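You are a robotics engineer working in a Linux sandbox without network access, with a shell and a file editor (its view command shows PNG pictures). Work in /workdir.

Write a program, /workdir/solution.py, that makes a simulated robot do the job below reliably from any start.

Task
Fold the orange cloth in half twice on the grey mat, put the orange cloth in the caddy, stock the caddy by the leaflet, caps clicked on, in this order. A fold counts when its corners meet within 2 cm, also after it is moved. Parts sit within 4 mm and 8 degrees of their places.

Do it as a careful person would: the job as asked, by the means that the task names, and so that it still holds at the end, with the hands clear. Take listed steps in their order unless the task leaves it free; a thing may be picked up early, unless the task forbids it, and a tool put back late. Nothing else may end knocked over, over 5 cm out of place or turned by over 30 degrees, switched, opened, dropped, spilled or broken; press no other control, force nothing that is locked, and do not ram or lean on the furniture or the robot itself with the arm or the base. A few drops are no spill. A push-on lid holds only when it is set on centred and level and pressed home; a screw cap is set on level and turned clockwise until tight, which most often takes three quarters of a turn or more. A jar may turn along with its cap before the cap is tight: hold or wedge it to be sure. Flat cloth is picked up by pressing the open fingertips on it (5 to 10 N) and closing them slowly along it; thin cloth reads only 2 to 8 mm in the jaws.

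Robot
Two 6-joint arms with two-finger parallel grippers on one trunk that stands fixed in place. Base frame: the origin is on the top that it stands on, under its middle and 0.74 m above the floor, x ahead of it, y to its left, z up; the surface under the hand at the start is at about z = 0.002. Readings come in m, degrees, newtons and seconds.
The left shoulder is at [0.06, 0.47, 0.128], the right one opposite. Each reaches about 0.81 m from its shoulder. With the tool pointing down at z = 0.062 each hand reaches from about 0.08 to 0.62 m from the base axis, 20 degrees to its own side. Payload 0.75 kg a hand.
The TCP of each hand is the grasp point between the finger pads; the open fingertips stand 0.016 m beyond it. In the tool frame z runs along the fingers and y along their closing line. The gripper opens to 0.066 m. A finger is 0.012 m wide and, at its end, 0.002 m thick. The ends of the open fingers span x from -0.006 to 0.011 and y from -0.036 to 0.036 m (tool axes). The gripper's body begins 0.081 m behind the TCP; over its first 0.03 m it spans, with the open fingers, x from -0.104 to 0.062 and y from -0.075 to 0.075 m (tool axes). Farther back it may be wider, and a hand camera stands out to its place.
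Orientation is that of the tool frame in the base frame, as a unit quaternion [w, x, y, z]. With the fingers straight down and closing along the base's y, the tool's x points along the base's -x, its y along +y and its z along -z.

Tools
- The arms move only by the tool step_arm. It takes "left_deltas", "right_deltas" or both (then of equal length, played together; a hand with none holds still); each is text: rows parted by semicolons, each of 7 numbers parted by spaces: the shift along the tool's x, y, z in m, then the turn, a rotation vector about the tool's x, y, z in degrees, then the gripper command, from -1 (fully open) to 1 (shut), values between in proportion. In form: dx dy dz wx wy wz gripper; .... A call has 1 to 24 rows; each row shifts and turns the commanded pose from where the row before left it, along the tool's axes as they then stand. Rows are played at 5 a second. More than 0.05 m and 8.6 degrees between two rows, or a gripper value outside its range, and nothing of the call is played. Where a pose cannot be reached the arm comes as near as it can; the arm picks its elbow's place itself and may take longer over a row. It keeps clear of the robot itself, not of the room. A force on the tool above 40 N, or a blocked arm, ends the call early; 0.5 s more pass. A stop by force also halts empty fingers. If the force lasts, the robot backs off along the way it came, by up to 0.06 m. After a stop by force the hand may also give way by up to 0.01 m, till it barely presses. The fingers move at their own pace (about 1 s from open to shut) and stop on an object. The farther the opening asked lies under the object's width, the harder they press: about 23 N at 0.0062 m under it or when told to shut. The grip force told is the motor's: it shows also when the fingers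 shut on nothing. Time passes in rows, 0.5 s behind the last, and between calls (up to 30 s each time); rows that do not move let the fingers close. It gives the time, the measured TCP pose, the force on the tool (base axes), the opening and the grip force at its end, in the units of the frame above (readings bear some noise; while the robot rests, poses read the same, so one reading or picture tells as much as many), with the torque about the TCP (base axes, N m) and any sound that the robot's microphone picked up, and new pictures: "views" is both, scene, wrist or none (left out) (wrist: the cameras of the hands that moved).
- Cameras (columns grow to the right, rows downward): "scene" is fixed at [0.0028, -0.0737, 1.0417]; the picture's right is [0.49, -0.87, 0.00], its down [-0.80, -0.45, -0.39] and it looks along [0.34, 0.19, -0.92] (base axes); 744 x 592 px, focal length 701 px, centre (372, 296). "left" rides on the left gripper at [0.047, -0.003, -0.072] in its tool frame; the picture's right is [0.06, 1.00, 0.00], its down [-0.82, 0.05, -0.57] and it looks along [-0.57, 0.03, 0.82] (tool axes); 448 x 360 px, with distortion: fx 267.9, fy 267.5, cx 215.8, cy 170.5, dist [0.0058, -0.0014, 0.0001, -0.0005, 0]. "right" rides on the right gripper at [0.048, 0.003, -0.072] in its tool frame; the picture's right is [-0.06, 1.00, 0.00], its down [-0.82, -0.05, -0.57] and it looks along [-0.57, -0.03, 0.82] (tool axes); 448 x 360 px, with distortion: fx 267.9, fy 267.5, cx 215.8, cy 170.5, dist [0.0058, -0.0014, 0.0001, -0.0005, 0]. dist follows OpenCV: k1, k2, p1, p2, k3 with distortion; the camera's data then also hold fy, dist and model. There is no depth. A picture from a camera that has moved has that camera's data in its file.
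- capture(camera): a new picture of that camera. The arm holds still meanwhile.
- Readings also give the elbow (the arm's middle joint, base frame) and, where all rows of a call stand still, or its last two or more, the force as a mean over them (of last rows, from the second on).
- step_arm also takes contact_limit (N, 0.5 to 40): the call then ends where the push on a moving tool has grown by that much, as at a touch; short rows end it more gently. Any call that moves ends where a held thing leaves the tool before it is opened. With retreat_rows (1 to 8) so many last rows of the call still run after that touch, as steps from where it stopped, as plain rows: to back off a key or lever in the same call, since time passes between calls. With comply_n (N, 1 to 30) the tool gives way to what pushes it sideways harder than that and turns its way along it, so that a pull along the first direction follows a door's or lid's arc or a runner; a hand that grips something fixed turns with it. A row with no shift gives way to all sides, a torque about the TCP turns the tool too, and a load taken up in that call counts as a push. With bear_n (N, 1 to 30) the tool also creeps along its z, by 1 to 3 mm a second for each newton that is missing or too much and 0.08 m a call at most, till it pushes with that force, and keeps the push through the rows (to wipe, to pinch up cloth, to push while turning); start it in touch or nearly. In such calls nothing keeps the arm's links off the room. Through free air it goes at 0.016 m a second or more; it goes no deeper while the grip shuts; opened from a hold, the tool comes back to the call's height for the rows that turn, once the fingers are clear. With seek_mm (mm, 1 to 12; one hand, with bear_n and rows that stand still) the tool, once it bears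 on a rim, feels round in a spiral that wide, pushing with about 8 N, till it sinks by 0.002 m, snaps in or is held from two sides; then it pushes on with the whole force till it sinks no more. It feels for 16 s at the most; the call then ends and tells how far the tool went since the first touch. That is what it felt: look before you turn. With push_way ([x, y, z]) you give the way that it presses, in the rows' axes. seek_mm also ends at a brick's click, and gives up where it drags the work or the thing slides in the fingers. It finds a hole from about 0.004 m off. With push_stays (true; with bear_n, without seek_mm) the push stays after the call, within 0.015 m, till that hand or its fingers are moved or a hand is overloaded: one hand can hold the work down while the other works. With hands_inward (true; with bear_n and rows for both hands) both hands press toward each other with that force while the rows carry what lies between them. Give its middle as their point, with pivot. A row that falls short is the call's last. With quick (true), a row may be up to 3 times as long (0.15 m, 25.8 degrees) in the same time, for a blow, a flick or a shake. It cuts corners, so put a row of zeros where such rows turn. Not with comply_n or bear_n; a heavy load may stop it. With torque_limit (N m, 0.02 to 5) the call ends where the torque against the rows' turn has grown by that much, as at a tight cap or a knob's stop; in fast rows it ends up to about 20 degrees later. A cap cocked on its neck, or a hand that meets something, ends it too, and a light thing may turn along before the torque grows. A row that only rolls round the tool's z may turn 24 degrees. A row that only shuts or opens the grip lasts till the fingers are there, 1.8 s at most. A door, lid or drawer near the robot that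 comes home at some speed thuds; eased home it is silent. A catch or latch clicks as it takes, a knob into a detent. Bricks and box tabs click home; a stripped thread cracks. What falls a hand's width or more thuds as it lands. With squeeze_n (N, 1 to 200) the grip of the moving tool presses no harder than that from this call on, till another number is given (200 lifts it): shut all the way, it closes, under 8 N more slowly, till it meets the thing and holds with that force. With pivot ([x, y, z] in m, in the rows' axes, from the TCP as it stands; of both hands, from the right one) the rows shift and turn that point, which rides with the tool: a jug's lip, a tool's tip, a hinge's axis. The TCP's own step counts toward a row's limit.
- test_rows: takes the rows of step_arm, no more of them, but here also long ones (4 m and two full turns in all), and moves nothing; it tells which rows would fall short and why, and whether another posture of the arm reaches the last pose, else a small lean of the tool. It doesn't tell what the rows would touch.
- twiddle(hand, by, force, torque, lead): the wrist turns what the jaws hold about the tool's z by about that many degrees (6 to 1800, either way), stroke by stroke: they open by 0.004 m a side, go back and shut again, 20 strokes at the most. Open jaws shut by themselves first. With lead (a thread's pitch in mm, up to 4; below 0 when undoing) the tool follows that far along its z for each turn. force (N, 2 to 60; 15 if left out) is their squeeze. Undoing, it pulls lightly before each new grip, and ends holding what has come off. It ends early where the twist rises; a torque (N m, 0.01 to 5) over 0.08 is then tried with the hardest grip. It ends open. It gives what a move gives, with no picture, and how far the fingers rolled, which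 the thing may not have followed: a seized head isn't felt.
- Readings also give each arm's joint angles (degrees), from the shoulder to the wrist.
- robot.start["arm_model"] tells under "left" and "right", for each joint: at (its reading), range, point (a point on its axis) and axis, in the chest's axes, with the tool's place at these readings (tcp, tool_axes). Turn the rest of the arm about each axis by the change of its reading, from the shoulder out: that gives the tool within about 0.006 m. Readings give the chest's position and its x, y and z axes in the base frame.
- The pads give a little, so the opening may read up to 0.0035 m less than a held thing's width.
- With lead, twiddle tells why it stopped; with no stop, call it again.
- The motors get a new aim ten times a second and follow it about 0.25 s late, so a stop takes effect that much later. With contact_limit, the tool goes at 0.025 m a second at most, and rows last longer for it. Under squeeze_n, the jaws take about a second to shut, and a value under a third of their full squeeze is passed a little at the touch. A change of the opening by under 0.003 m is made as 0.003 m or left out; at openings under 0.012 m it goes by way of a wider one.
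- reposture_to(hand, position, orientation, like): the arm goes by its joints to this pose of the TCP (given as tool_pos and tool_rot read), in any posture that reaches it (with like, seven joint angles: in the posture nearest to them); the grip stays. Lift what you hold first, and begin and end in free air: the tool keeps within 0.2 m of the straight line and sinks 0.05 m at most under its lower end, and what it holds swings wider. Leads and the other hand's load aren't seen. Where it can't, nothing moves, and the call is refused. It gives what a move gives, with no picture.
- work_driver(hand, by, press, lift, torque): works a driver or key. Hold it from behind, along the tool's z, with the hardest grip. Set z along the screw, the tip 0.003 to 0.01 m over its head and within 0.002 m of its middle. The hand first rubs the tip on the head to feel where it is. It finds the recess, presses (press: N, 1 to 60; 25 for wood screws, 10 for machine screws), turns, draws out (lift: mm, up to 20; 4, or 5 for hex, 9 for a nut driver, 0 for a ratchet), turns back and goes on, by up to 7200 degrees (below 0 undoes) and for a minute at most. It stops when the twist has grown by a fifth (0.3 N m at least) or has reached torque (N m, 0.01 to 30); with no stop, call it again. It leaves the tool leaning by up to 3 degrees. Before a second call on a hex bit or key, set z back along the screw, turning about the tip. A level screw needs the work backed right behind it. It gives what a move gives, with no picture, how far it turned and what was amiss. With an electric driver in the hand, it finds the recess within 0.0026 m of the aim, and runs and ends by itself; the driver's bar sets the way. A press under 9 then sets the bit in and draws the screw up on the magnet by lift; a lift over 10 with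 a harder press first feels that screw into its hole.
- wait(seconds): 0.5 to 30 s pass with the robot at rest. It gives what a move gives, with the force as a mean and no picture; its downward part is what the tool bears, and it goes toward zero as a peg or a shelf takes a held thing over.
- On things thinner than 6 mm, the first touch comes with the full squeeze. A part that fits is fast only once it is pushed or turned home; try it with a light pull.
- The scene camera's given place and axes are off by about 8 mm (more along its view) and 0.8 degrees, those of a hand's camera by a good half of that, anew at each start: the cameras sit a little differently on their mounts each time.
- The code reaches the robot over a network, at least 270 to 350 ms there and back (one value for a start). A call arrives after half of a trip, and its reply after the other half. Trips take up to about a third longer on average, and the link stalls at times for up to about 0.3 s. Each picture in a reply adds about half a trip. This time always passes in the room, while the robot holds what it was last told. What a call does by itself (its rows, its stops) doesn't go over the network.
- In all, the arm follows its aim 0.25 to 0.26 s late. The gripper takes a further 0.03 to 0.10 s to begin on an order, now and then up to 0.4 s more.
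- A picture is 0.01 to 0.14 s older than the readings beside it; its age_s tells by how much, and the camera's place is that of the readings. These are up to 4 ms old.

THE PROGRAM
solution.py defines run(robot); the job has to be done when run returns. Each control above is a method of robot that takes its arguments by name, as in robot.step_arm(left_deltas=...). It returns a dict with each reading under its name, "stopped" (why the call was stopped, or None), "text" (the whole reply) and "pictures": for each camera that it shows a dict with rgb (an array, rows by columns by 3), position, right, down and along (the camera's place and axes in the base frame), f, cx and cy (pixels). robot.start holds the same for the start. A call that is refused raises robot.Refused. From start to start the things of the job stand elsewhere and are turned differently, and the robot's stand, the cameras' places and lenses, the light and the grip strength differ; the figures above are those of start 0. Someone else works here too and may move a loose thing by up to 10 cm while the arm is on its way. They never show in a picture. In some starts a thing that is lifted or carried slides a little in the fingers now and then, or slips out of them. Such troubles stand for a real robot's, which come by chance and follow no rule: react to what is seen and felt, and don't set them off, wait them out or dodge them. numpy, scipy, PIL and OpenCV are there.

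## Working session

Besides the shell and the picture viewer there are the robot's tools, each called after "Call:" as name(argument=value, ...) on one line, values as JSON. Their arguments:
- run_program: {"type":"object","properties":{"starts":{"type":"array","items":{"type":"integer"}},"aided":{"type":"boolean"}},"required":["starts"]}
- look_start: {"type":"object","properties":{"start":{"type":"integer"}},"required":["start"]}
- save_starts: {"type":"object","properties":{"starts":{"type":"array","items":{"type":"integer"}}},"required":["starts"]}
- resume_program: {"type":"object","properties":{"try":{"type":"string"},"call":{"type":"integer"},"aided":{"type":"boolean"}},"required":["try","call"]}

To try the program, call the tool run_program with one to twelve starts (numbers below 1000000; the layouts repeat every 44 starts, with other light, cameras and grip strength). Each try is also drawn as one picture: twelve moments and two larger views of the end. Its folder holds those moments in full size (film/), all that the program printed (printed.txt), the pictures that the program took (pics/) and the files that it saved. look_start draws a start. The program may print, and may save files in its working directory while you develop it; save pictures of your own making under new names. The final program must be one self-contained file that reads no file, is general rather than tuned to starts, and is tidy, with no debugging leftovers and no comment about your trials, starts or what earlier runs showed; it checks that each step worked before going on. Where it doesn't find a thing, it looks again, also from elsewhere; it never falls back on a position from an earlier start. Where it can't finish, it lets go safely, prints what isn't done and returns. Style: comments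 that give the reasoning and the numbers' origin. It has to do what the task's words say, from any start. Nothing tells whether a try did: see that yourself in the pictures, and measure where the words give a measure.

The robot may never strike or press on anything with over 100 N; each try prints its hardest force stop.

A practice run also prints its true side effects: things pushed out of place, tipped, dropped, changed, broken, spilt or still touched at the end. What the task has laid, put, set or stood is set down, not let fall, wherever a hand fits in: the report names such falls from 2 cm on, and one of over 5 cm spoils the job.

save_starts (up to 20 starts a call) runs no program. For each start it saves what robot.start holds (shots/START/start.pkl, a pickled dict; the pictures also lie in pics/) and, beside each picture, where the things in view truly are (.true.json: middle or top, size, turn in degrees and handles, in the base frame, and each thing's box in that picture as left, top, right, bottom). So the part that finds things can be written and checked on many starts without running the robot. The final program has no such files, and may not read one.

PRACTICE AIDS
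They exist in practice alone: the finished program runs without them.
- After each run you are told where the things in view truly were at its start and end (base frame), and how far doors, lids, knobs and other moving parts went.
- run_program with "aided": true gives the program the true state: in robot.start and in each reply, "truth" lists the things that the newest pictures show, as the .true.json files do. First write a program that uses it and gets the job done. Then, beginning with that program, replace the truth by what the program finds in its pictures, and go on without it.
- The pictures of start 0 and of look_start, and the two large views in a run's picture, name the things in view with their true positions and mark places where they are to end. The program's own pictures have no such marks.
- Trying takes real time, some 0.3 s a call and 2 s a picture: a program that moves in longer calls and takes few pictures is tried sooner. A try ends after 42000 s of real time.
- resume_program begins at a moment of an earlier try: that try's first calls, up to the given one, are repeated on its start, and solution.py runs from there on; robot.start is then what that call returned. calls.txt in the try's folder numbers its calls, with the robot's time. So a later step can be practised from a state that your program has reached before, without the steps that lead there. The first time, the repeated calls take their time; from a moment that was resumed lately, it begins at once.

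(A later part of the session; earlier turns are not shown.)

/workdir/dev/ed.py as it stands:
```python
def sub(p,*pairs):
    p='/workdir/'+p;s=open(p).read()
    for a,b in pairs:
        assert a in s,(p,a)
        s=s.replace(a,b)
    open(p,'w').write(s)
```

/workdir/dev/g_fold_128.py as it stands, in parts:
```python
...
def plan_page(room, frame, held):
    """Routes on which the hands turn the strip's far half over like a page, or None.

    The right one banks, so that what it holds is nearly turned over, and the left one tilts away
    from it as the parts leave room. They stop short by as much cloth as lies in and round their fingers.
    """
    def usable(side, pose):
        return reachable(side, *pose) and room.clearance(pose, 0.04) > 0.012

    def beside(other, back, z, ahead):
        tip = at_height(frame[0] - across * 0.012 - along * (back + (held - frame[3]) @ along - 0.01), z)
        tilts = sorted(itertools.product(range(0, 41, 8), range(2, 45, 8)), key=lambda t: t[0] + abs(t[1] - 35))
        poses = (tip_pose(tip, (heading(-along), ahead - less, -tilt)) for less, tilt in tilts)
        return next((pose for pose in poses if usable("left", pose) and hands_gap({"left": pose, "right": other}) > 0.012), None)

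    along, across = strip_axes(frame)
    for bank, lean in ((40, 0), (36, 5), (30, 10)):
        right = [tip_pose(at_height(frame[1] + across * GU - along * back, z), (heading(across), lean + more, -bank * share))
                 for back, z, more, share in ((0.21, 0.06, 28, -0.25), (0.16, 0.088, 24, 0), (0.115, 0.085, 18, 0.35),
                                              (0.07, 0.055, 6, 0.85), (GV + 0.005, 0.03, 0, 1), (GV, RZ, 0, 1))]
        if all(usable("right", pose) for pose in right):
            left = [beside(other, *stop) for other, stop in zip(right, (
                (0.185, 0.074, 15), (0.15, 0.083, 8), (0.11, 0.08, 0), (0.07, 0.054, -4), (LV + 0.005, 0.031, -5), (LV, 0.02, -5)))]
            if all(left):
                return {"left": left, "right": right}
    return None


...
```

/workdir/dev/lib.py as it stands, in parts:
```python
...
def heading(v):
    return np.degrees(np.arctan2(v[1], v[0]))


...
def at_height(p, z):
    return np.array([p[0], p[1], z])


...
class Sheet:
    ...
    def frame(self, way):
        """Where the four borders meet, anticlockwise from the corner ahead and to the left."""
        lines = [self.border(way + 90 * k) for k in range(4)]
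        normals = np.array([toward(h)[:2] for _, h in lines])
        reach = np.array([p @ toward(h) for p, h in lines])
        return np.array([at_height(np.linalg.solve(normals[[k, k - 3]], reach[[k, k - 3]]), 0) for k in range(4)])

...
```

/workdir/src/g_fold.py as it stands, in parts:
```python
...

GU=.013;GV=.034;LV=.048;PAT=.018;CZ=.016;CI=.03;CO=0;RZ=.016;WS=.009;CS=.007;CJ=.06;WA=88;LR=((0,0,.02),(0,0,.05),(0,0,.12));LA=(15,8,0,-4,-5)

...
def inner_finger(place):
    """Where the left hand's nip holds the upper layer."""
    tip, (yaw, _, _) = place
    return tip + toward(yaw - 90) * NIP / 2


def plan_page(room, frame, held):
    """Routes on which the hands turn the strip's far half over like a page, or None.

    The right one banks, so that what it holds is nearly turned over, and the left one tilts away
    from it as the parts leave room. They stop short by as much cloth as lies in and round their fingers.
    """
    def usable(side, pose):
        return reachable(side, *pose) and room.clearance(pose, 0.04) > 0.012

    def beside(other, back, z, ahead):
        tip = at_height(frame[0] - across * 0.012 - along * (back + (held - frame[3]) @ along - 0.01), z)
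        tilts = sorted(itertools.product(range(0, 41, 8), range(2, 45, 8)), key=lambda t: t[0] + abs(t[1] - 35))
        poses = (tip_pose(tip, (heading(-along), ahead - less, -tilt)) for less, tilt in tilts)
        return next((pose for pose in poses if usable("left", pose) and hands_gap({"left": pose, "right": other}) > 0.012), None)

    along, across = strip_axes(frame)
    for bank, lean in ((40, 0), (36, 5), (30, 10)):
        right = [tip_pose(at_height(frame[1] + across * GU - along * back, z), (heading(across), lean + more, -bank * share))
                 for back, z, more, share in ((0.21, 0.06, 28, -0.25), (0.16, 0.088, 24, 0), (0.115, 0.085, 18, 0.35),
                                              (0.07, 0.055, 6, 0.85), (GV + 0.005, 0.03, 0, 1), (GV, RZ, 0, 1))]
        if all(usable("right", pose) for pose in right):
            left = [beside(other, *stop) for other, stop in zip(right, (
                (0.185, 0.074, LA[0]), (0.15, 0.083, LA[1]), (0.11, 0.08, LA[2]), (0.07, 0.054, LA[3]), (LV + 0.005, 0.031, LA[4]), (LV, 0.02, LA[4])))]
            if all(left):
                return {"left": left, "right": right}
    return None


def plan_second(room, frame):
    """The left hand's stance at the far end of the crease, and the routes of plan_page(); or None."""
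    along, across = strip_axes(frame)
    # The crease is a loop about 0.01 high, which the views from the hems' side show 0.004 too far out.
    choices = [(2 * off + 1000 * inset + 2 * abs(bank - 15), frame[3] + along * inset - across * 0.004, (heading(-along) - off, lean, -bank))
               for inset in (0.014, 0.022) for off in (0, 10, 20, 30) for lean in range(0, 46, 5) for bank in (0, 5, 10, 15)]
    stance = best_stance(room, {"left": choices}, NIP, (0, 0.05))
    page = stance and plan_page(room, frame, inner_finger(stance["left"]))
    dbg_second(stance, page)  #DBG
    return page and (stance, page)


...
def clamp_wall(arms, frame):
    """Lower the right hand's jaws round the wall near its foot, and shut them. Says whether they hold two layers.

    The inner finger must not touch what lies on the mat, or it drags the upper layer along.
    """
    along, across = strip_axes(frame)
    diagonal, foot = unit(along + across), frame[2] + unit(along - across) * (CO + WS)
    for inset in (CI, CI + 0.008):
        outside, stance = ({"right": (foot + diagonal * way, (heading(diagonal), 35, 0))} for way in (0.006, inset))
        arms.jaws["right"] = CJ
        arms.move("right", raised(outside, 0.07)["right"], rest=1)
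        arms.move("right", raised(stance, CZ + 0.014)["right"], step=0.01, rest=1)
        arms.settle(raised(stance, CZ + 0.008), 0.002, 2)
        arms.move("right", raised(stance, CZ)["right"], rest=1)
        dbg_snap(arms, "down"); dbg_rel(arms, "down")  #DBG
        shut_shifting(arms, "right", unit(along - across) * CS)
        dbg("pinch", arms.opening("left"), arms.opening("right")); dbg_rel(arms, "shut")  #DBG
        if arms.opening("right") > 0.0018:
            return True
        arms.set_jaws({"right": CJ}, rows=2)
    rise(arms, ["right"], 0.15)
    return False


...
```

View /workdir/dev/v/a.png

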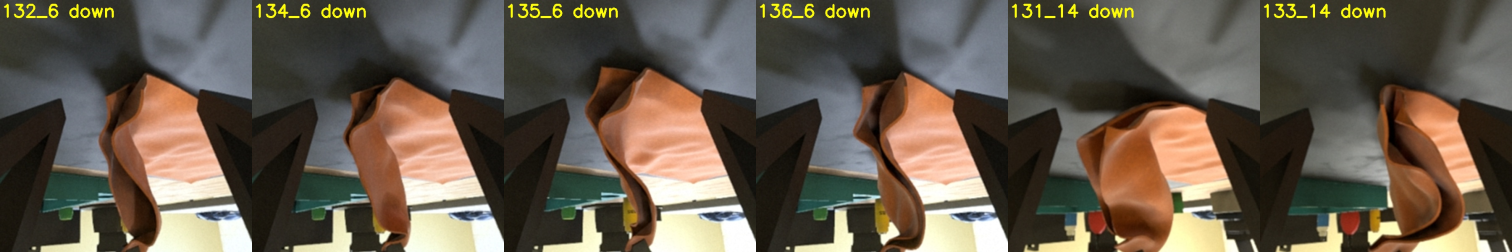

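```bash
cd /workdir && python - <<'E'
import sys;sys.path.insert(0,'dev')
from ed import sub
sub('src/g_fold.py',('''(0.185, 0.074, LA[0]), (0.15, 0.083, LA[1]), (0.11, 0.08, LA[2]), (0.07, 0.054, LA[3]), (LV + 0.005, 0.031, LA[4]), (LV, 0.02, LA[4])))]''',
'''(0.185, 0.074, 15), (0.15, 0.083, 8), (0.11, 0.08, 0), (0.07, 0.054, -4), (LV + 0.005, 0.031, -5), (LV, 0.02, -5)))]'''),(';LA=(15,8,0,-4,-5)',''),('WA=88','WA=89'),
('def plan_page(room, frame, held):','def plan_page(room, frame, nipped):'),
('''        tip = at_height(frame[0] - across * 0.012 - along * (back + (held - frame[3]) @ along - 0.01), z)
''','''        tip = at_height(frame[0] - across * 0.012 - along * (back + (inner_finger(nipped) - frame[3]) @ along - 0.01), z)
        ahead += max(0, nipped[1][1] - 30)    # righted by more, the hand would curl the flap's end back
'''),('plan_page(room, frame, inner_finger(stance["left"]))','plan_page(room, frame, stance["left"])'),
('''(foot + diagonal * way, (heading(diagonal), 35, 0))}''','''(foot + diagonal * way, (heading(diagonal), 35, 10))}'''),
('''    The inner finger must not touch what lies on the mat, or it drags the upper layer along.
''','''    They bank, so that the outer finger gets under a lower layer that has hardly risen, and the
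    inner one stays off what lies on the mat, which it would drag along.
'''))
E
grep -h -A1 "^## LOST" runs/*/dbg.txt | grep -v "^--" | cut -c1-250 | sed "s/'box'.*//" | head -40; grep -l "^## LOST" runs/*/dbg.txt; grep -l "^## RESULT" runs/*/dbg.txt | sed 's/runs.//; s/.dbg.txt//; s/start//' | tr '\n' ' '; cat src/e_find.py
```

```text
## LOST bottle pick None
{'name': 'white spray bottle', 'centre': [0.246, 0.084, 0.048], 'size': [0.032, 0.032, 0.096], 'yaw': -31.0, 'tilt': 0, 'foot_top_z': [0.0, 0.096]}
## LOST bottle pick None
{'name': 'white spray bottle', 'centre': [0.246, 0.084, 0.048], 'size': [0.032, 0.032, 0.096], 'yaw': -31.0, 'tilt': 0, 'foot_top_z': [0.0, 0.096]}
## LOST bottle pick None
{'name': 'white spray bottle', 'centre': [0.246, 0.084, 0.048], 'size': [0.032, 0.032, 0.096], 'yaw': -31.0, 'tilt': 0, 'foot_top_z': [0.0, 0.096]}
## LOST bottle pick None
{'name': 'white spray bottle', 'centre': [0.246, 0.084, 0.048], 'size': [0.032, 0.032, 0.096], 'yaw': -31.0, 'tilt': 0, 'foot_top_z': [0.0, 0.096]}
## LOST bottle pick None
{'name': 'white spray bottle', 'centre': [0.246, 0.084, 0.048], 'size': [0.032, 0.032, 0.096], 'yaw': -31.0, 'tilt': 0, 'foot_top_z': [0.0, 0.096]}
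## LOST bottle pick None
{'name': 'white spray bottle', 'centre': [0.216, 0.284, 0.048], 'size': [0.032, 0.032, 0.096], 'yaw': -82.0, 'tilt': 0, 'foot_top_z': [0.0, 0.096]}
## LOST bottle pick None
{'name': 'white spray bottle', 'centre': [0.216, 0.284, 0.048], 'size': [0.032, 0.032, 0.096], 'yaw': -82.0, 'tilt': 0, 'foot_top_z': [0.0, 0.096]}
## LOST bottle pick None
{'name': 'white spray bottle', 'centre': [0.216, 0.284, 0.048], 'size': [0.032, 0.032, 0.096], 'yaw': -82.0, 'tilt': 0, 'foot_top_z': [0.0, 0.096]}
## LOST bottle pick None
{'name': 'white spray bottle', 'centre': [0.216, 0.284, 0.048], 'size': [0.032, 0.032, 0.096], 'yaw': -82.0, 'tilt': 0, 'foot_top_z': [0.0, 0.096]}
## LOST bottle pick None
{'name': 'white spray bottle', 'centre': [0.216, 0.284, 0.048], 'size': [0.032, 0.032, 0.096], 'yaw': -82.0, 'tilt': 0, 'foot_top_z': [0.0, 0.096]}
## LOST bottle pick None
{'name': 'white spray bottle', 'centre': [0.431, 0.341, 0.048], 'size': [0.032, 0.032, 0.096], 'yaw': -5.0, 'tilt': 0, 'foot_top_z': [0.0, 0.096]}
## LOST bottle pick None
{'name': 'white spray bottle', 'centre': [0.431, 0.341, 0.048], 'size': [0.032, 0.032, 0.096], 'yaw': -5.0, 'tilt': 0, 'foot_top_z': [0.0, 0.096]}
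## LOST bottle pick None
{'name': 'white spray bottle', 'centre': [0.431, 0.341, 0.048], 'size': [0.032, 0.032, 0.096], 'yaw': -5.0, 'tilt': 0, 'foot_top_z': [0.0, 0.096]}
## LOST bottle pick None
{'name': 'white spray bottle', 'centre': [0.431, 0.341, 0.048], 'size': [0.032, 0.032, 0.096], 'yaw': -5.0, 'tilt': 0, 'foot_top_z': [0.0, 0.096]}
## LOST bottle pick None
{'name': 'white spray bottle', 'centre': [0.431, 0.341, 0.048], 'size': [0.032, 0.032, 0.096], 'yaw': -5.0, 'tilt': 0, 'foot_top_z': [0.0, 0.096]}
## LOST bottle pick None
{'name': 'white spray bottle', 'centre': [0.244, 0.242, 0.048], 'size': [0.032, 0.032, 0.096], 'yaw': 36.0, 'tilt': 0, 'foot_top_z': [0.0, 0.096]}
## LOST bottle pick None
{'name': 'white spray bottle', 'centre': [0.244, 0.242, 0.048], 'size': [0.032, 0.032, 0.096], 'yaw': 36.0, 'tilt': 0, 'foot_top_z': [0.0, 0.096]}
## LOST bottle pick None
{'name': 'white spray bottle', 'centre': [0.244, 0.242, 0.048], 'size': [0.032, 0.032, 0.096], 'yaw': 36.0, 'tilt': 0, 'foot_top_z': [0.0, 0.096]}
## LOST bottle pick None
{'name': 'white spray bottle', 'centre': [0.244, 0.242, 0.048], 'size': [0.032, 0.032, 0.096], 'yaw': 36.0, 'tilt': 0, 'foot_top_z': [0.0, 0.096]}
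## LOST bottle pick None
{'name': 'white spray bottle', 'centre': [0.336, 0.458, 0.048], 'size': [0.032, 0.032, 0.096], 'yaw': -20.0, 'tilt': 0, 'foot_top_z': [0.0, 0.096]}
runs/023_start0/dbg.txt
runs/023_start1/dbg.txt
runs/023_start4/dbg.txt
runs/023_start5/dbg.txt
runs/023_start6/dbg.txt
runs/024_start10/dbg.txt
runs/024_start8/dbg.txt
runs/025_start11/dbg.txt
runs/025_start2/dbg.txt
runs/121_start11/dbg.txt
runs/121_start14/dbg.txt
runs/121_start16/dbg.txt
021_2 023_2 023_3 023_5 023_6 023_7 023_8 023_9 024_1 024_10 024_11 024_4 024_8 025_0 025_11 025_12 025_2 025_3 025_6 121_1 121_11 121_14 121_16 121_2 121_3 121_5 121_6 121_8 # ---------------------------------------------------------------------------------------------
# Finding the parts
# ---------------------------------------------------------------------------------------------


class Part:
    """A turned part. Its frame has the origin in the middle of its foot and z along its axis.

    profile: (height, radius) in mm, measured in side views, as far up as it has its own colour.
    grip: the height of the fingertips (mm) that hold it, and the squeeze (N).
    posts: (radius, height) in mm of the cylinders that enclose it.
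    colour: the mask of its pixels in a view. contrast: an image that falls at its outline.
    marks: rings of a telling colour as (height, radius, degrees that they face up, colour).
    """

    def __init__(self, profile, posts, grip, colour, contrast, marks, plain_top=True):
        self.profile, self.posts = np.array(profile) * 1e-3, np.array(posts) * 1e-3
        self.colour, self.contrast, self.marks = colour, contrast, marks
        self.radius, self.height = self.posts.max(0)
        self.grip, self.squeeze = grip[0] * 1e-3, grip[1]
        self.middle = self.profile[:, 0].max() / 2
        self.points = np.array([toward(a) * r + UP * z for z, r in self.profile for a in range(0, 360, 12)])
        self.ring = np.arange(len(self.points)) // 30
        self.rings = len(profile) - (not plain_top)

    def outline(self, view, pose):
        """Points along the outline as the view has it, with their tangents and outward ways."""
        points = pose[0] + self.points @ pose[1].T
        pixels = view.pixels(points)
        hull = cv2.convexHull(pixels.astype(np.float32), returnPoints=False).ravel()
        at, along = [np.zeros((0, 3))], [np.zeros((0, 3))]
        for a, b in zip(hull, np.roll(hull, -1)):
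            lower, upper = sorted(self.ring[[a, b]])
            if upper - lower <= 1 and upper < self.rings:    # other sides of the hull bridge a hollow
                count = int(min(norm(pixels[b] - pixels[a]) / 4, 40)) + 1
                at.append(points[a] + np.outer((np.arange(count) + 0.5) / count, points[b] - points[a]))
                along.append(np.tile(unit(points[b] - points[a]), (count, 1)))
        at, along = np.vstack(at), np.vstack(along)
        return at, along, at - points.mean(0)

    def cover(self, view, pose):
        """The pixels that the part may take up."""
        mask = np.zeros(view.shape, np.uint8)
        for radius, height in self.posts:
            rims = np.array([toward(a) * radius + UP * z for z in (0, height) for a in range(0, 360, 30)])
            rims = pose[0] + rims @ pose[1].T
            if view.depth(rims).min() > 0.02:
                cv2.fillConvexPoly(mask, cv2.convexHull(np.round(view.pixels(rims)).astype(np.int32)), 1)
        return mask > 0

    def fit(self, views, pose, spread, free, contrast=None, spans=(16, 12, 8, 5, 3, 3)):
        """Fit the pose to the outline. spread: how far it may be off along and about its own axes."""
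        start, images = pose, [(contrast or self.contrast)(view) for view in views]
        axes = np.kron(np.eye(2), pose[1])
        for span in spans:
            H = axes / np.square(spread) @ axes.T
            g = H @ difference(pose, start)
            for view, image, unhidden in zip(views, images, free):
                at, along, outward = self.outline(view, pose)
                i, found, normal = view.find_edges(at, along, outward, image, span, 0.15, unhidden)
                slopes = view.slopes(at[i], normal)
                J = np.hstack([slopes * 1e-3, np.radians(np.cross(at[i] - pose[0], slopes))])
                miss = ((view.pixels(at[i]) - found) * normal).sum(1)
                weights = 1 / (max(1.0, span / 3) ** 2 + miss ** 2)
                H += J.T @ (J * weights[:, None])
                g += J.T @ (weights * miss)
            pose = moved(pose, -np.linalg.solve(H, g))
        return pose

    def likeness(self, views, pose, free):
        """Two shares: how well the part's colour fills its outline and ends there, and its marks show."""
        hits, seen = np.zeros((2, 1 + len(self.marks)))
        round_it = np.array([toward(a) for a in range(0, 360, 20)]) @ pose[1].T
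        for view, unhidden in zip(views, free):
            at, _, outward = self.outline(view, pose)
            inside, edge, mask = view.pixels(at - outward * 0.3), view.pixels(at), self.colour(view)
            outside = edge + unit(edge - inside) * np.maximum(4, norm(edge - inside) * 0.8)[:, None]
            shown = sample(unhidden, inside, 0, False) & sample(unhidden, outside, 0, False)
            hits[0] += np.sum(shown * (1.0 * sample(mask, inside, 0) - sample(mask, outside, 0))) / max(len(at), 1)
            seen[0] += shown.sum() / max(len(at), 1)
            for k, (z, radius, rise, colour) in enumerate(self.marks, 1):
                points = pose[0] + (pose[1][:, 2] * z + round_it * radius) * 1e-3
                facing = unit(round_it + pose[1][:, 2] * np.tan(np.radians(rise)))
                shown = (unit(view.at - points) * facing).sum(1) > 0.25
                shown &= sample(unhidden, view.pixels(points), 0, False)
                hits[k] += np.mean(shown & sample(colour(view), view.pixels(points), 0))
                seen[k] += shown.mean()
        shares = hits / (seen + 0.05)
        return max(shares[0], 0), shares[1:].min()


def is_red(view):
    return (view.red > 0.8) & (view.red > -1.5 * view.blue)


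def is_yellow(view):
    return (view.blue < -0.85) & (view.red > 0.05) & (view.red < 0.15 - 0.28 * view.blue)


def is_green(view):
    return (view.red < -0.05) & (view.blue < -0.2 + 0.15 * view.red) & ~view.teal()


def is_lime(view):
    return (view.red < 0.02) & (view.blue < -0.7) & (view.blue < 2 * view.red)


def is_blue(view):
    return (view.blue > 0.05) & (view.red < -0.2)


def is_white(view):
    return (view.blue > -0.33) & (np.abs(view.red) < 0.22) & (view.light > view.table_light - 0.5)


def is_dark(view):
    return (view.light < view.table_light - 0.7) & (np.abs(view.red - 0.2) < 0.4) & (view.blue > -0.5)


def is_black(view):
    return (view.light < view.table_light - 0.6) & (view.blue > -0.36) & (np.abs(view.red - 0.1) < 0.3)


# In the order of the search: the plainer parts are looked for where the striking ones are not.
PARTS = {
    "blower": Part([(0, 20.5), (26, 21), (40, 23.2), (50, 23.3), (60, 20.8), (70, 16.5), (81, 6)],
                   [(23.5, 74), (10, 118)], (31, 10), is_red, lambda v: -v.tealness, [(55, 22, 15, is_red)]),
    "tube": Part([(0, 12.5), (67, 12.5), (77, 9.5)], [(12.5, 79)], (39, 200),
                 is_yellow, lambda v: v.tealness + v.warmth, [(45, 12.5, 0, is_yellow)], plain_top=False),
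    "pot": Part([(0, 17), (36, 17), (44, 14.5)], [(17, 44)], (24, 200),
                is_green, lambda v: v.tealness, [(44, 7, 89, is_lime)]),
    "bottle": Part([(0, 15.8), (66, 15.8), (74, 11.5), (85, 9)], [(16, 74), (10, 96)], (40, 200),
                   lambda v: is_white(v) | is_blue(v), lambda v: -v.warmth,
                   [(52, 15.8, 0, is_blue), (72, 12.5, 30, is_white)]),
    "lid": Part([(0, 18), (15, 17.7)], [(18, 15)], (3.5, 200), is_green, lambda v: v.tealness, [(15, 11, 89, is_green)]),
    "blue cap": Part([(0, 12), (29, 11.7)], [(12, 29)], (7, 200), is_blue, lambda v: -v.warmth, [(29, 6, 89, is_blue)]),
    "black cap": Part([(0, 13), (17, 12.7)], [(13, 17)], (4, 200), is_dark, lambda v: -v.light, [(17, 7, 89, is_black)])}
STANDING = np.r_[15, 15, 0.3, 0.01, 0.01, 0.01]
LIKE_ENOUGH = 0.3


def upright(foot):
    return np.asarray(foot, float), np.eye(3)


def covers(view, room, but=()):
    masks = [PARTS[name].cover(view, upright(foot)) for name, foot in room.parts().items() if name not in but]
    return np.any([np.zeros(view.shape, bool), *masks], 0)


def unhidden(view, room, name):
    """The pixels where no finger and no other known part can hide this one or pass for it."""
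    return view.free & ~covers(view, room, (name,))


def find_part(room, name, views):
    """The foot of a part that stands on the table, or None."""
    part = PARTS[name]
    free = [unhidden(view, room, name) for view in views]
    height, radius, rise, telling = part.marks[0]
    guesses = []
    for view, shown in zip(views, free):
        for blob in blobs(grow(grow(telling(view) & shown, 2), -3), 15)[:10]:
            middle = view.on_plane(np.argwhere(blob).mean(0)[::-1], height * 1e-3)
            area = blob.sum() * (view.depth(middle) / view.focal[0]) ** 2
            if 0.2 * part.radius ** 2 < area < 3 * part.radius * (part.height + 2 * part.radius):
                # Of an upright wall only the half toward the camera shows.
                behind = unit(at_height(middle - view.at, 0)) * 0.7e-3 * radius * (rise == 0)
                guesses.append(at_height(middle, 0) + behind)
    best = LIKE_ENOUGH, None
    for k, foot in enumerate(guesses):
        if room.on_table(foot) and all(norm(foot - earlier) > 0.006 for earlier in guesses[:k]):
            near = [i for i, view in enumerate(views) if view.sees((foot + UP * part.middle)[None])[0]]
            near_views, near_free = [views[i] for i in near], [free[i] for i in near]
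            pose = part.fit(near_views, upright(foot), STANDING, near_free)
            likeness = np.prod(part.likeness(near_views, pose, near_free))
            if likeness > best[0]:
                best = likeness, at_height(pose[0], 0)
            dbg_like(name, foot, pose[0], likeness, len(near))  #DBG
    return best[1]
```

```bash
cd /workdir && for f in runs/02[45]*/dbg.txt runs/121*/dbg.txt; do grep -A1 "^## LOST" $f | grep -v "^--" | sed "s/'size': \[[^]]*\], //; s/'name': //" | paste - - | cut -c1-260 | sed "s|^|${f:5:12} |" | head -3; done; grep -c . runs/121_start14/printed.txt; grep -h -i "slip\|drop\|fell" runs/121*/printed.txt runs/121*/calls.txt runs/02[45]*/calls.txt | head -5 | cut -c1-200
```

```text
024_start10/ ## LOST bottle held stopped in row 5 (left hand): the held thing left the tool; the commanded pose is now the measured one	{'white spray bottle', 'centre': [0.239, 0.117, 0.048], 'yaw': -163.0, 'tilt': 0, 'foot_top_z': [0.0, 0.096]}
024_start10/ ## LOST blue cap pick None	{'blue bottle cap', 'centre': [0.509, 0.375, 0.015], 'yaw': 149.0, 'tilt': 0, 'foot_top_z': [0.0, 0.029]}
024_start8/d ## LOST pot held stopped in row 5 (left hand): the held thing left the tool; the commanded pose is now the measured one	{'green putty pot', 'centre': [0.209, 0.299, 0.017], 'yaw': -14.0, 'tilt': 90, 'foot_top_z': [-0.004, 0.038]}
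024_start8/d ## LOST pot pick None	{'green putty pot', 'centre': [0.209, 0.299, 0.017], 'yaw': -14.0, 'tilt': 90, 'foot_top_z': [-0.004, 0.038]}
024_start8/d ## LOST pot pick None	{'green putty pot', 'centre': [0.209, 0.299, 0.017], 'yaw': -14.0, 'tilt': 90, 'foot_top_z': [-0.004, 0.038]}
025_start11/ ## LOST lid pick None	{'green pot lid', 'centre': [0.223, 0.156, 0.008], 'yaw': 112.0, 'tilt': 0, 'foot_top_z': [0.0, 0.015]}
025_start2/d ## LOST pot pick None	{'green putty pot', 'centre': [0.116, 0.273, 0.022], 'yaw': -62.0, 'tilt': 0, 'foot_top_z': [0.0, 0.044]}
121_start11/ ## LOST pot pick None	{'green putty pot', 'centre': [-1.162, -0.39, -0.723], 'yaw': 139.0, 'tilt': 90, 'foot_top_z': [-0.744, -0.702]}
121_start11/ ## LOST pot pick None	{'green putty pot', 'centre': [-1.162, -0.39, -0.723], 'yaw': 139.0, 'tilt': 90, 'foot_top_z': [-0.744, -0.702]}
121_start11/ ## LOST pot pick None	{'green putty pot', 'centre': [-1.162, -0.39, -0.723], 'yaw': 139.0, 'tilt': 90, 'foot_top_z': [-0.744, -0.702]}
121_start14/ ## LOST pot pick None	{'green putty pot', 'centre': [0.179, 0.108, 0.022], 'yaw': -162.0, 'tilt': 0, 'foot_top_z': [0.0, 0.044]}
121_start16/ ## LOST black cap pick None	{'black tube cap', 'centre': [0.315, 0.374, 0.009], 'yaw': -130.0, 'tilt': 0, 'foot_top_z': [0.0, 0.017]}
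0
```

```bash
cd /workdir && grep -B4 "^## LOST bottle held" runs/024_start10/dbg.txt | cut -c1-200; grep -B4 "^## LOST pot held" runs/024_start8/dbg.txt | cut -c1-200; grep -h "left the tool" runs/*/dbg.txt | wc -l; grep -l "left the tool" runs/*/dbg.txt | tr '\n' ' '; awk '/^## black cap/,/^## LOST/' runs/121_start11/dbg.txt | grep -v "^see\|^found" | cut -c1-170 | sed -n '12,50p'
```

```text
grip bottle 0.0301 18.6 [ 2.6 -0.  55.3]
true [ 2.4  1.2 -0. ] 0 
 38  122 l n13 [0.252  0.1225 0.1443] e [ -73.6 -149.9  -29.7    0.     0.2  -24.4] F [0.4, -1.6, -1.9] op 0.0 25.9  ['stopped in row 5 (left hand): the held thing left the tool; the commanded pose is
true [  0.9 -10.  105. ] 0 
## LOST bottle held stopped in row 5 (left hand): the held thing left the tool; the commanded pose is now the measured one
grip pot 0.0327 22.1 [ 1.7  0.  38.9]
true [0.5 0.5 0. ] 0 
137  330 l n13 [0.1944 0.2575 0.1333] e [-124.2   74.9  -40.7    0.3    0.3    0.5] F [-1.4, 2.1, 0.1] op 0.0 5.8  ['stopped in row 5 (left hand): the held thing left the tool; the commanded pose is n
true [ 30.1  34.  114.6] 90 
## LOST pot held stopped in row 5 (left hand): the held thing left the tool; the commanded pose is now the measured one
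29
runs/004_start3/dbg.txt runs/008_start0/dbg.txt runs/011_start0/dbg.txt runs/017_start0/dbg.txt runs/019_start0/dbg.txt runs/019_start4/dbg.txt runs/024_start10/dbg.txt runs/024_start8/dbg.txt runs/027_start13/dbg.txt runs/031_start13/dbg.txt runs/031_start2/dbg.txt runs/034_start4/dbg.txt runs/065_start5/dbg.txt runs/065_start8/dbg.txt runs/072_start3/dbg.txt runs/121_start10/dbg.txt caddy [ 0.7 -0.7  0.1] [[12, 12], [1, 2]]
281  753 l n5 [0.3173 0.1717 0.1078] e [ 0.8 -0.3  2.  -0.2 -0.1  0.5] F [0.9, -1.7, 1.4] op 0.0238 33.2  
caddy [-0.  -0.4 -0.1] [[8, 8], [0, 0]]
282  754 l n2 [0.3167 0.1728 0.0965] e [ 0.2  0.5 -0.1 -0.1 -0.2 -0.2] F [0.4, -0.3, 2.9] op 0.0238 32.9  
283  756 l n2 [0.3164 0.1716 0.091 ] e [ 0.  -0.7  0.4 -0.1  0.2 -0.2] F [0.5, -0.7, 3.1] op 0.0238 32.8  
284  757 l n2 [0.3169 0.172  0.0891] e [ 0.4 -0.4  0.1  0.   0.1 -0.3] F [0.3, -0.9, 2.7] op 0.0238 32.9  
285  759 l n4 [0.3161 0.1703 0.0865] e [-0.4 -2.   3.9 -0.2 -0.3  0.4] F [0.6, -1.8, 14.2] op 0.0238 33.3  
at  [-2.  -0.7  9.9] 14.2  1
286  760 l n3 [0.3144 0.1714 0.0887] e [-1.6  0.9 -2.9  0.6  0.2  0.4] F [-0.2, 0.2, -4.0] op 0.0238 32.9  
287  761 l n2 [0.3147 0.1738 0.087 ] e [-1.3  1.  -2.5  0.2 -0.   0.2] F [3.9, -4.8, -1.1] op 0.0238 32.7  
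288  763 l n3 [0.3148 0.1726 0.0865] e [-1.1 -0.2  3.9 -0.1 -0.1  0.1] F [-3.2, 2.6, 7.4] op 0.0238 33.3  
at  [ 0.6 -1.5  9.9] 7.4  1
289  764 l n3 [0.3143 0.1724 0.0907] e [-0.4 -0.3 -0.8  0.3  0.2  0. ] F [0.2, 0.4, -4.3] op 0.0238 33.4  
290  766 l n2 [0.3151 0.1716 0.09  ] e [-1.4  0.2  0.5  0.2  0.3  0.2] F [-3.0, 3.7, -0.9] op 0.0238 33.0  
291  767 l n4 [0.3182 0.1698 0.0869] e [ 1.6 -1.5  4.3 -0.3 -0.4 -0.1] F [0.5, -0.2, 9.1] op 0.0238 32.9  
at  [-2.9  1.4 10.2] 9.1  1
292  769 l n3 [0.3176 0.17   0.0865] e [ 2.9 -3.4  6.3 -1.  -0.9 -0.3] F [1.0, -2.3, 11.1] op 0.0238 33.1  
at 8 [-2.5  0.7  9.9] 11.1  1
293  770 l n3 [0.3171 0.1703 0.0863] e [ 3.7 -4.6 10.6 -1.5 -1.3 -0.4] F [1.0, -2.0, 16.3] op 0.0238 32.8  
at 13 [-2.2  0.3  9.7] 16.3  1
294  772 l n3 [0.3171 0.1704 0.0862] e [ 5.  -5.9 14.8 -2.  -1.7 -0.4] F [-0.5, 0.6, 19.7] op 0.0238 33.0  
at 18 [-2.1  0.3  9.6] 19.7  1
295  773 l n3 [0.3176 0.1699 0.0913] e [ 0.5 -0.6  0.1  0.2 -0.  -0.1] F [0.4, -0.4, -3.5] op 0.0238 33.3  
296  774 l n2 [0.318  0.1714 0.0901] e [ 0.7 -1.8  0.9 -0.2 -0.4 -0.3] F [4.5, -5.9, -0.2] op 0.0238 33.3  
297  776 l n4 [0.3188 0.1725 0.0866] e [ 1.6 -0.6  4.  -0.6 -0.2  0.3] F [0.2, -1.4, 10.5] op 0.0238 32.8  
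at  [-0.4  2.4 10. ] 10.5  1
298  778 l n3 [0.3198 0.1742 0.0891] e [ 1.1  1.5 -2.4  0.3  0.4  0.3] F [-0.2, -0.1, -4.3] op 0.0238 33.2  
299  779 l n2 [0.3161 0.1736 0.0891] e [ 1.2  1.4 -0.5  0.3  0.3  0.1] F [-1.6, 1.4, 0.5] op 0.0238 32.6  
300  780 l n4 [0.3166 0.17   0.0865] e [ 1.5 -2.   3.9 -0.5 -0.4  0.3] F [0.5, -1.0, 6.5] op 0.0238 33.2  
at  [-2.5 -0.2  9.8] 6.5  1
301  782 l n3 [0.3158 0.1702 0.0901] e [-0.9  0.2 -1.4 -0.1 -0.1 -0. ] F [0.6, 0.0, -4.1] op 0.0238 33.3  
302  783 l n2 [0.3183 0.1724 0.0894] e [ 0.5  0.9 -0.1 -0.1 -0.2  0.3] F [-3.1, 4.4, -1.8] op 0.0238 32.4  
303  785 l n4 [0.3174 0.1703 0.0865] e [-0.3 -1.2  3.9 -0.4 -0.  -0.3] F [0.5, -0.9, 9.6] op 0.0238 32.8  
at  [-2.3  0.6  9.9] 9.6  1
304  786 l n3 [0.3161 0.1707 0.0862] e [ 0.3 -2.9  6.4 -1.  -0.4 -0.3] F [-0.5, 0.6, 8.5] op 0.0238 33.0  
at 8 [-1.6 -0.7  9.6] 8.5  1
305  788 l n3 [0.3157 0.1702 0.086 ] e [ 1.2 -4.8 10.6 -1.5 -0.9 -0.3] F [0.2, -0.2, 16.4] op 0.0238 33.1  
at 13 [-2.  -1.2  9.4] 16.4  1
306  789 l n3 [0.3149 0.17   0.0859] e [ 1.8 -6.4 14.9 -2.1 -1.1 -0.4] F [-0.7, 0.5, 19.8] op 0.0238 32.7  
```

```bash
cd /workdir && awk '/^## black cap/,/^## LOST/' runs/121_start11/dbg.txt | cut -c1-190 | sed -n '1,14p' | grep -v "^found"; echo ...; awk '/^## black cap/,/^## LOST/' runs/121_start11/dbg.txt | cut -c1-210 | tail -32 | head -24; grep -B3 -A3 "left the tool" runs/121_start10/dbg.txt | cut -c1-200 | head -12
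```

```text
## black cap
saved preblackcap 273 726.9
274  733 l n24 [0.2827 0.2312 0.1778] e [ 0.9 -1.   0.8  0.1 -0.5 -0.1] F [3.0, -5.0, 1.8] op 0.0655 0.1  
275  738 l n22 [0.2587 0.2845 0.1802] e [ 1.5 -0.5  0.2  0.1 -0.3 -0.3] F [2.6, -3.1, 0.9] op 0.0655 0.1  
see black cap [-0.6 -0.3 -0. ] 0.95
276  741 l n8 [0.2223 0.2652 0.0297] e [ 0.8 -0.5  0.7 -0.2 -0.3  0.4] F [0.7, -1.5, 1.8] op 0.0435 0.1  
see black cap [-1.5  0.6 -0.3] 0.8
277  743 l n3 [0.219  0.2652 0.0132] e [-0.8 -1.1  1.2 -0.1  0.3 -0.6] F [0.1, -1.0, 3.0] op 0.0435 0.0  
278  744 l n2 [0.2205 0.2667 0.0043] e [0.6 0.3 0.4 0.1 0.  0.2] F [0.1, -1.1, 3.2] op 0.0435 0.0  
279  746 l n1 [0.2205 0.2671 0.0031] e [-0.1  0.4 -1.2  0.2 -0.1  0. ] F [-0.7, -1.2, 9.4] op 0.0238 32.8 {'squeeze_n': 200} 
grip black cap 0.0238 32.8 [ 1.4  0.  19.1]
true [1.4 0.9 0. ] 0 
280  751 l n21 [0.3147 0.1742 0.1729] e [-1.   1.2 -1.1  0.2  0.2 -0. ] F [-3.9, 4.0, -3.0] op 0.0238 33.1  
caddy [ 0.7 -0.7  0.1] [[12, 12], [1, 2]]
...
324  816 l n5 [0.3164 0.1714 0.1752] e [-0.  -0.3  1.3 -0.5 -0.1  0.1] F [-3.6, 5.2, -1.9] op 0.0238 32.9  
caddy [0.1 0.2 0. ] [[13, 13], [4, 5]]
325  818 l n5 [0.3174 0.1727 0.1078] e [ 0.8  0.7  2.   0.3 -0.1  0. ] F [0.3, -0.8, 2.4] op 0.0238 33.2  
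caddy [-0.3 -0.2  0. ] [[8, 8], [0, 0]]
326  820 l n2 [0.3168 0.1721 0.097 ] e [ 0.5  0.1  0.2  0.1 -0.1  0.1] F [0.3, -1.7, 1.8] op 0.0238 32.3  
327  821 l n2 [0.3152 0.1702 0.0899] e [-1.  -1.6 -0.8 -0.3  0.4  0. ] F [1.3, -0.9, 2.2] op 0.0238 32.8  
328  822 l n2 [0.3172 0.1731 0.0873] e [ 0.9  1.1 -0.6  0.2 -0.2 -0.1] F [1.4, -0.9, 1.1] op 0.0238 33.1  
329  824 l n3 [0.3163 0.1707 0.0863] e [-0.  -1.2  3.5 -0.3 -0.2 -0.1] F [-1.6, 0.9, 6.6] op 0.0238 33.4  
at  [-1.3 -0.2  9.5] 6.6  1
330  826 l n3 [0.3149 0.1709 0.0905] e [-1.3  0.1 -0.8  0.3  0.2  0.1] F [0.8, -0.3, -2.9] op 0.0238 32.9  
331  827 l n2 [0.3138 0.1724 0.0887] e [-1.7 -0.3 -0.6  0.2  0.4  0. ] F [3.6, -5.0, 1.0] op 0.0238 32.7  
332  828 l n3 [0.3178 0.1702 0.0861] e [ 2.  -2.2  3.4 -0.8 -0.7 -0.1] F [1.9, -4.7, 8.7] op 0.0238 32.9  
at  [-2.2  1.3  9.3] 8.7  1
333  830 l n3 [0.319  0.1708 0.0901] e [ 1.2  0.6 -1.  -0.1 -0.1 -0.2] F [0.3, -0.3, -4.2] op 0.0238 32.7  
334  831 l n2 [0.3166 0.1707 0.0899] e [ 0.   0.2  0.8 -0.4 -0.6 -0.3] F [-3.1, 4.1, -0.5] op 0.0238 33.4  
335  833 l n4 [0.3156 0.1703 0.0821] e [-0.7 -0.3 -0.7  0.3  0.4  0.4] F [-1.6, 2.8, -0.7] op 0.0238 33.3  
at  [-1.4 -1.   5.3] -0.7  1
336  834 l n3 [0.3167 0.1695 0.0788] e [ 0.3 -1.1  2.1  0.1  0.2  0.3] F [-0.5, 0.0, 5.6] op 0.0238 32.5  
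at  [-2.5 -0.1  2.1] 5.6  1
337  836 l n3 [0.3159 0.1702 0.0784] e [ 1.6 -2.7  6.2 -0.5 -0.3  0.3] F [-1.2, 1.0, 9.9] op 0.0238 32.7  
at 8 [-1.6 -0.8  1.6] 9.9  1
338  837 l n3 [0.3165 0.1705 0.0774] e [ 3.5 -3.7  9.7 -1.2 -0.7  0.3] F [0.6, 1.0, 15.4] op 0.0238 32.9  ['heard: snap']
at 13 [-1.4 -0.1  0.6] 15.4  2
339  838 l n3 [0.3168 0.1705 0.0786] e [ 0.4 -0.   1.2 -0.   0.2  0.4] F [-1.9, 1.0, -2.8] op 0.0238 32.8  
334  949 r n5 [ 0.1293 -0.0674  0.038 ] e [ 0.3 -2.2 -4.7 -1.1  0.4 -0.1] F [-0.3, 0.8, -4.0] op 0.0031 18.9  
335  953 l n18 [0.1781 0.0343 0.2597] e [ 0.7 -0.5 -8.2  0.9  0.4 -0.1] F [0.2, -1.1, -3.5] op 0.0024 19.6  
335  953 r n18 [ 0.129  -0.0666  0.265 ] e [-0.1 -1.3 -2.9 -1.3  0.2 -0.2] F [-0.3, -3.5, -2.5] op 0.0031 18.8  
336  959 l n24 [0.3995 0.0159 0.258 ] e [-13.3   2.2  -9.1   2.1   2.1  -0.8] F [1.8, -2.4, 1.3] op 0.0022 18.5  ['stopped in row 23 (right hand): the held thing left the tool; the commanded pose is n
336  959 r n24 [ 0.3849 -0.2119  0.2637] e [-18.5   8.   -4.1  -0.7   0.4  -2.2] F [1.2, 0.6, 1.1] op 0.0 25.9  ['stopped in row 23 (right hand): the held thing left the tool; the commanded pose is no
337  962 l n11 [0.4685 0.0098 0.27  ] e [-3.4  2.8  2.1 -0.1  0.4 -0.1] F [-4.0, 5.7, -2.2] op 0.0022 18.6  
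337  962 r n11 [ 0.4691 -0.2583  0.2676] e [-2.9 -1.3 -0.4 -0.  -0.3 -0.4] F [-6.8, -1.2, -3.8] op 0.0 26.2  
338  964 l n7 [0.4037 0.0086 0.2183] e [-3.1  1.6  0.4  0.3  0.5 -0.2] F [4.5, -7.7, 1.5] op 0.0022 18.7  
```

```bash
cd /workdir && wc -l src/*.py && ls runs | tail -5 && cat src/i_run.py
```

```text
   171 src/a_kin.py
   475 src/b_view.py
   216 src/c_arm.py
   168 src/d_room.py
   180 src/e_find.py
   170 src/f_sheet.py
   208 src/g_cloth.py
   438 src/g_fold.py
   326 src/h_stock.py
    26 src/i_run.py
  2378 total
132_start6
133_start14
134_start6
135_start6
136_start6
# ---------------------------------------------------------------------------------------------
# The job
# ---------------------------------------------------------------------------------------------

def withdraw(arms):
    """Open both hands, which hold nothing aloft, and take them clear."""
    arms.set_jaws({side: max(0.026, min(arms.opening(side) + 0.012, FULL_OPENING)) for side in SHOULDER}, rows=2)
    travel(arms, PARKED)


def run(robot):
    arms = Arms(robot, World())
    room, to_do = Room(arms.world), ["cloth", *(step[0] for step in LEAFLET)]
    try:
        views = survey(arms)
        dbg_save("survey", arms)  #DBG
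        find_loose(arms, room, [view for view in views if view.side == HAND][:len(SURVEY)])
        fold_and_stow(arms, room)
        to_do.remove("cloth")
        look_round(arms, room)
        for name, *place in LEAFLET:
            stock(arms, room, name, place)
            to_do.remove(name)
    except (Trouble, robot.Refused) as reason:
        print(f"Not done: {', '.join(to_do)} ({reason}).")
    withdraw(arms)
```

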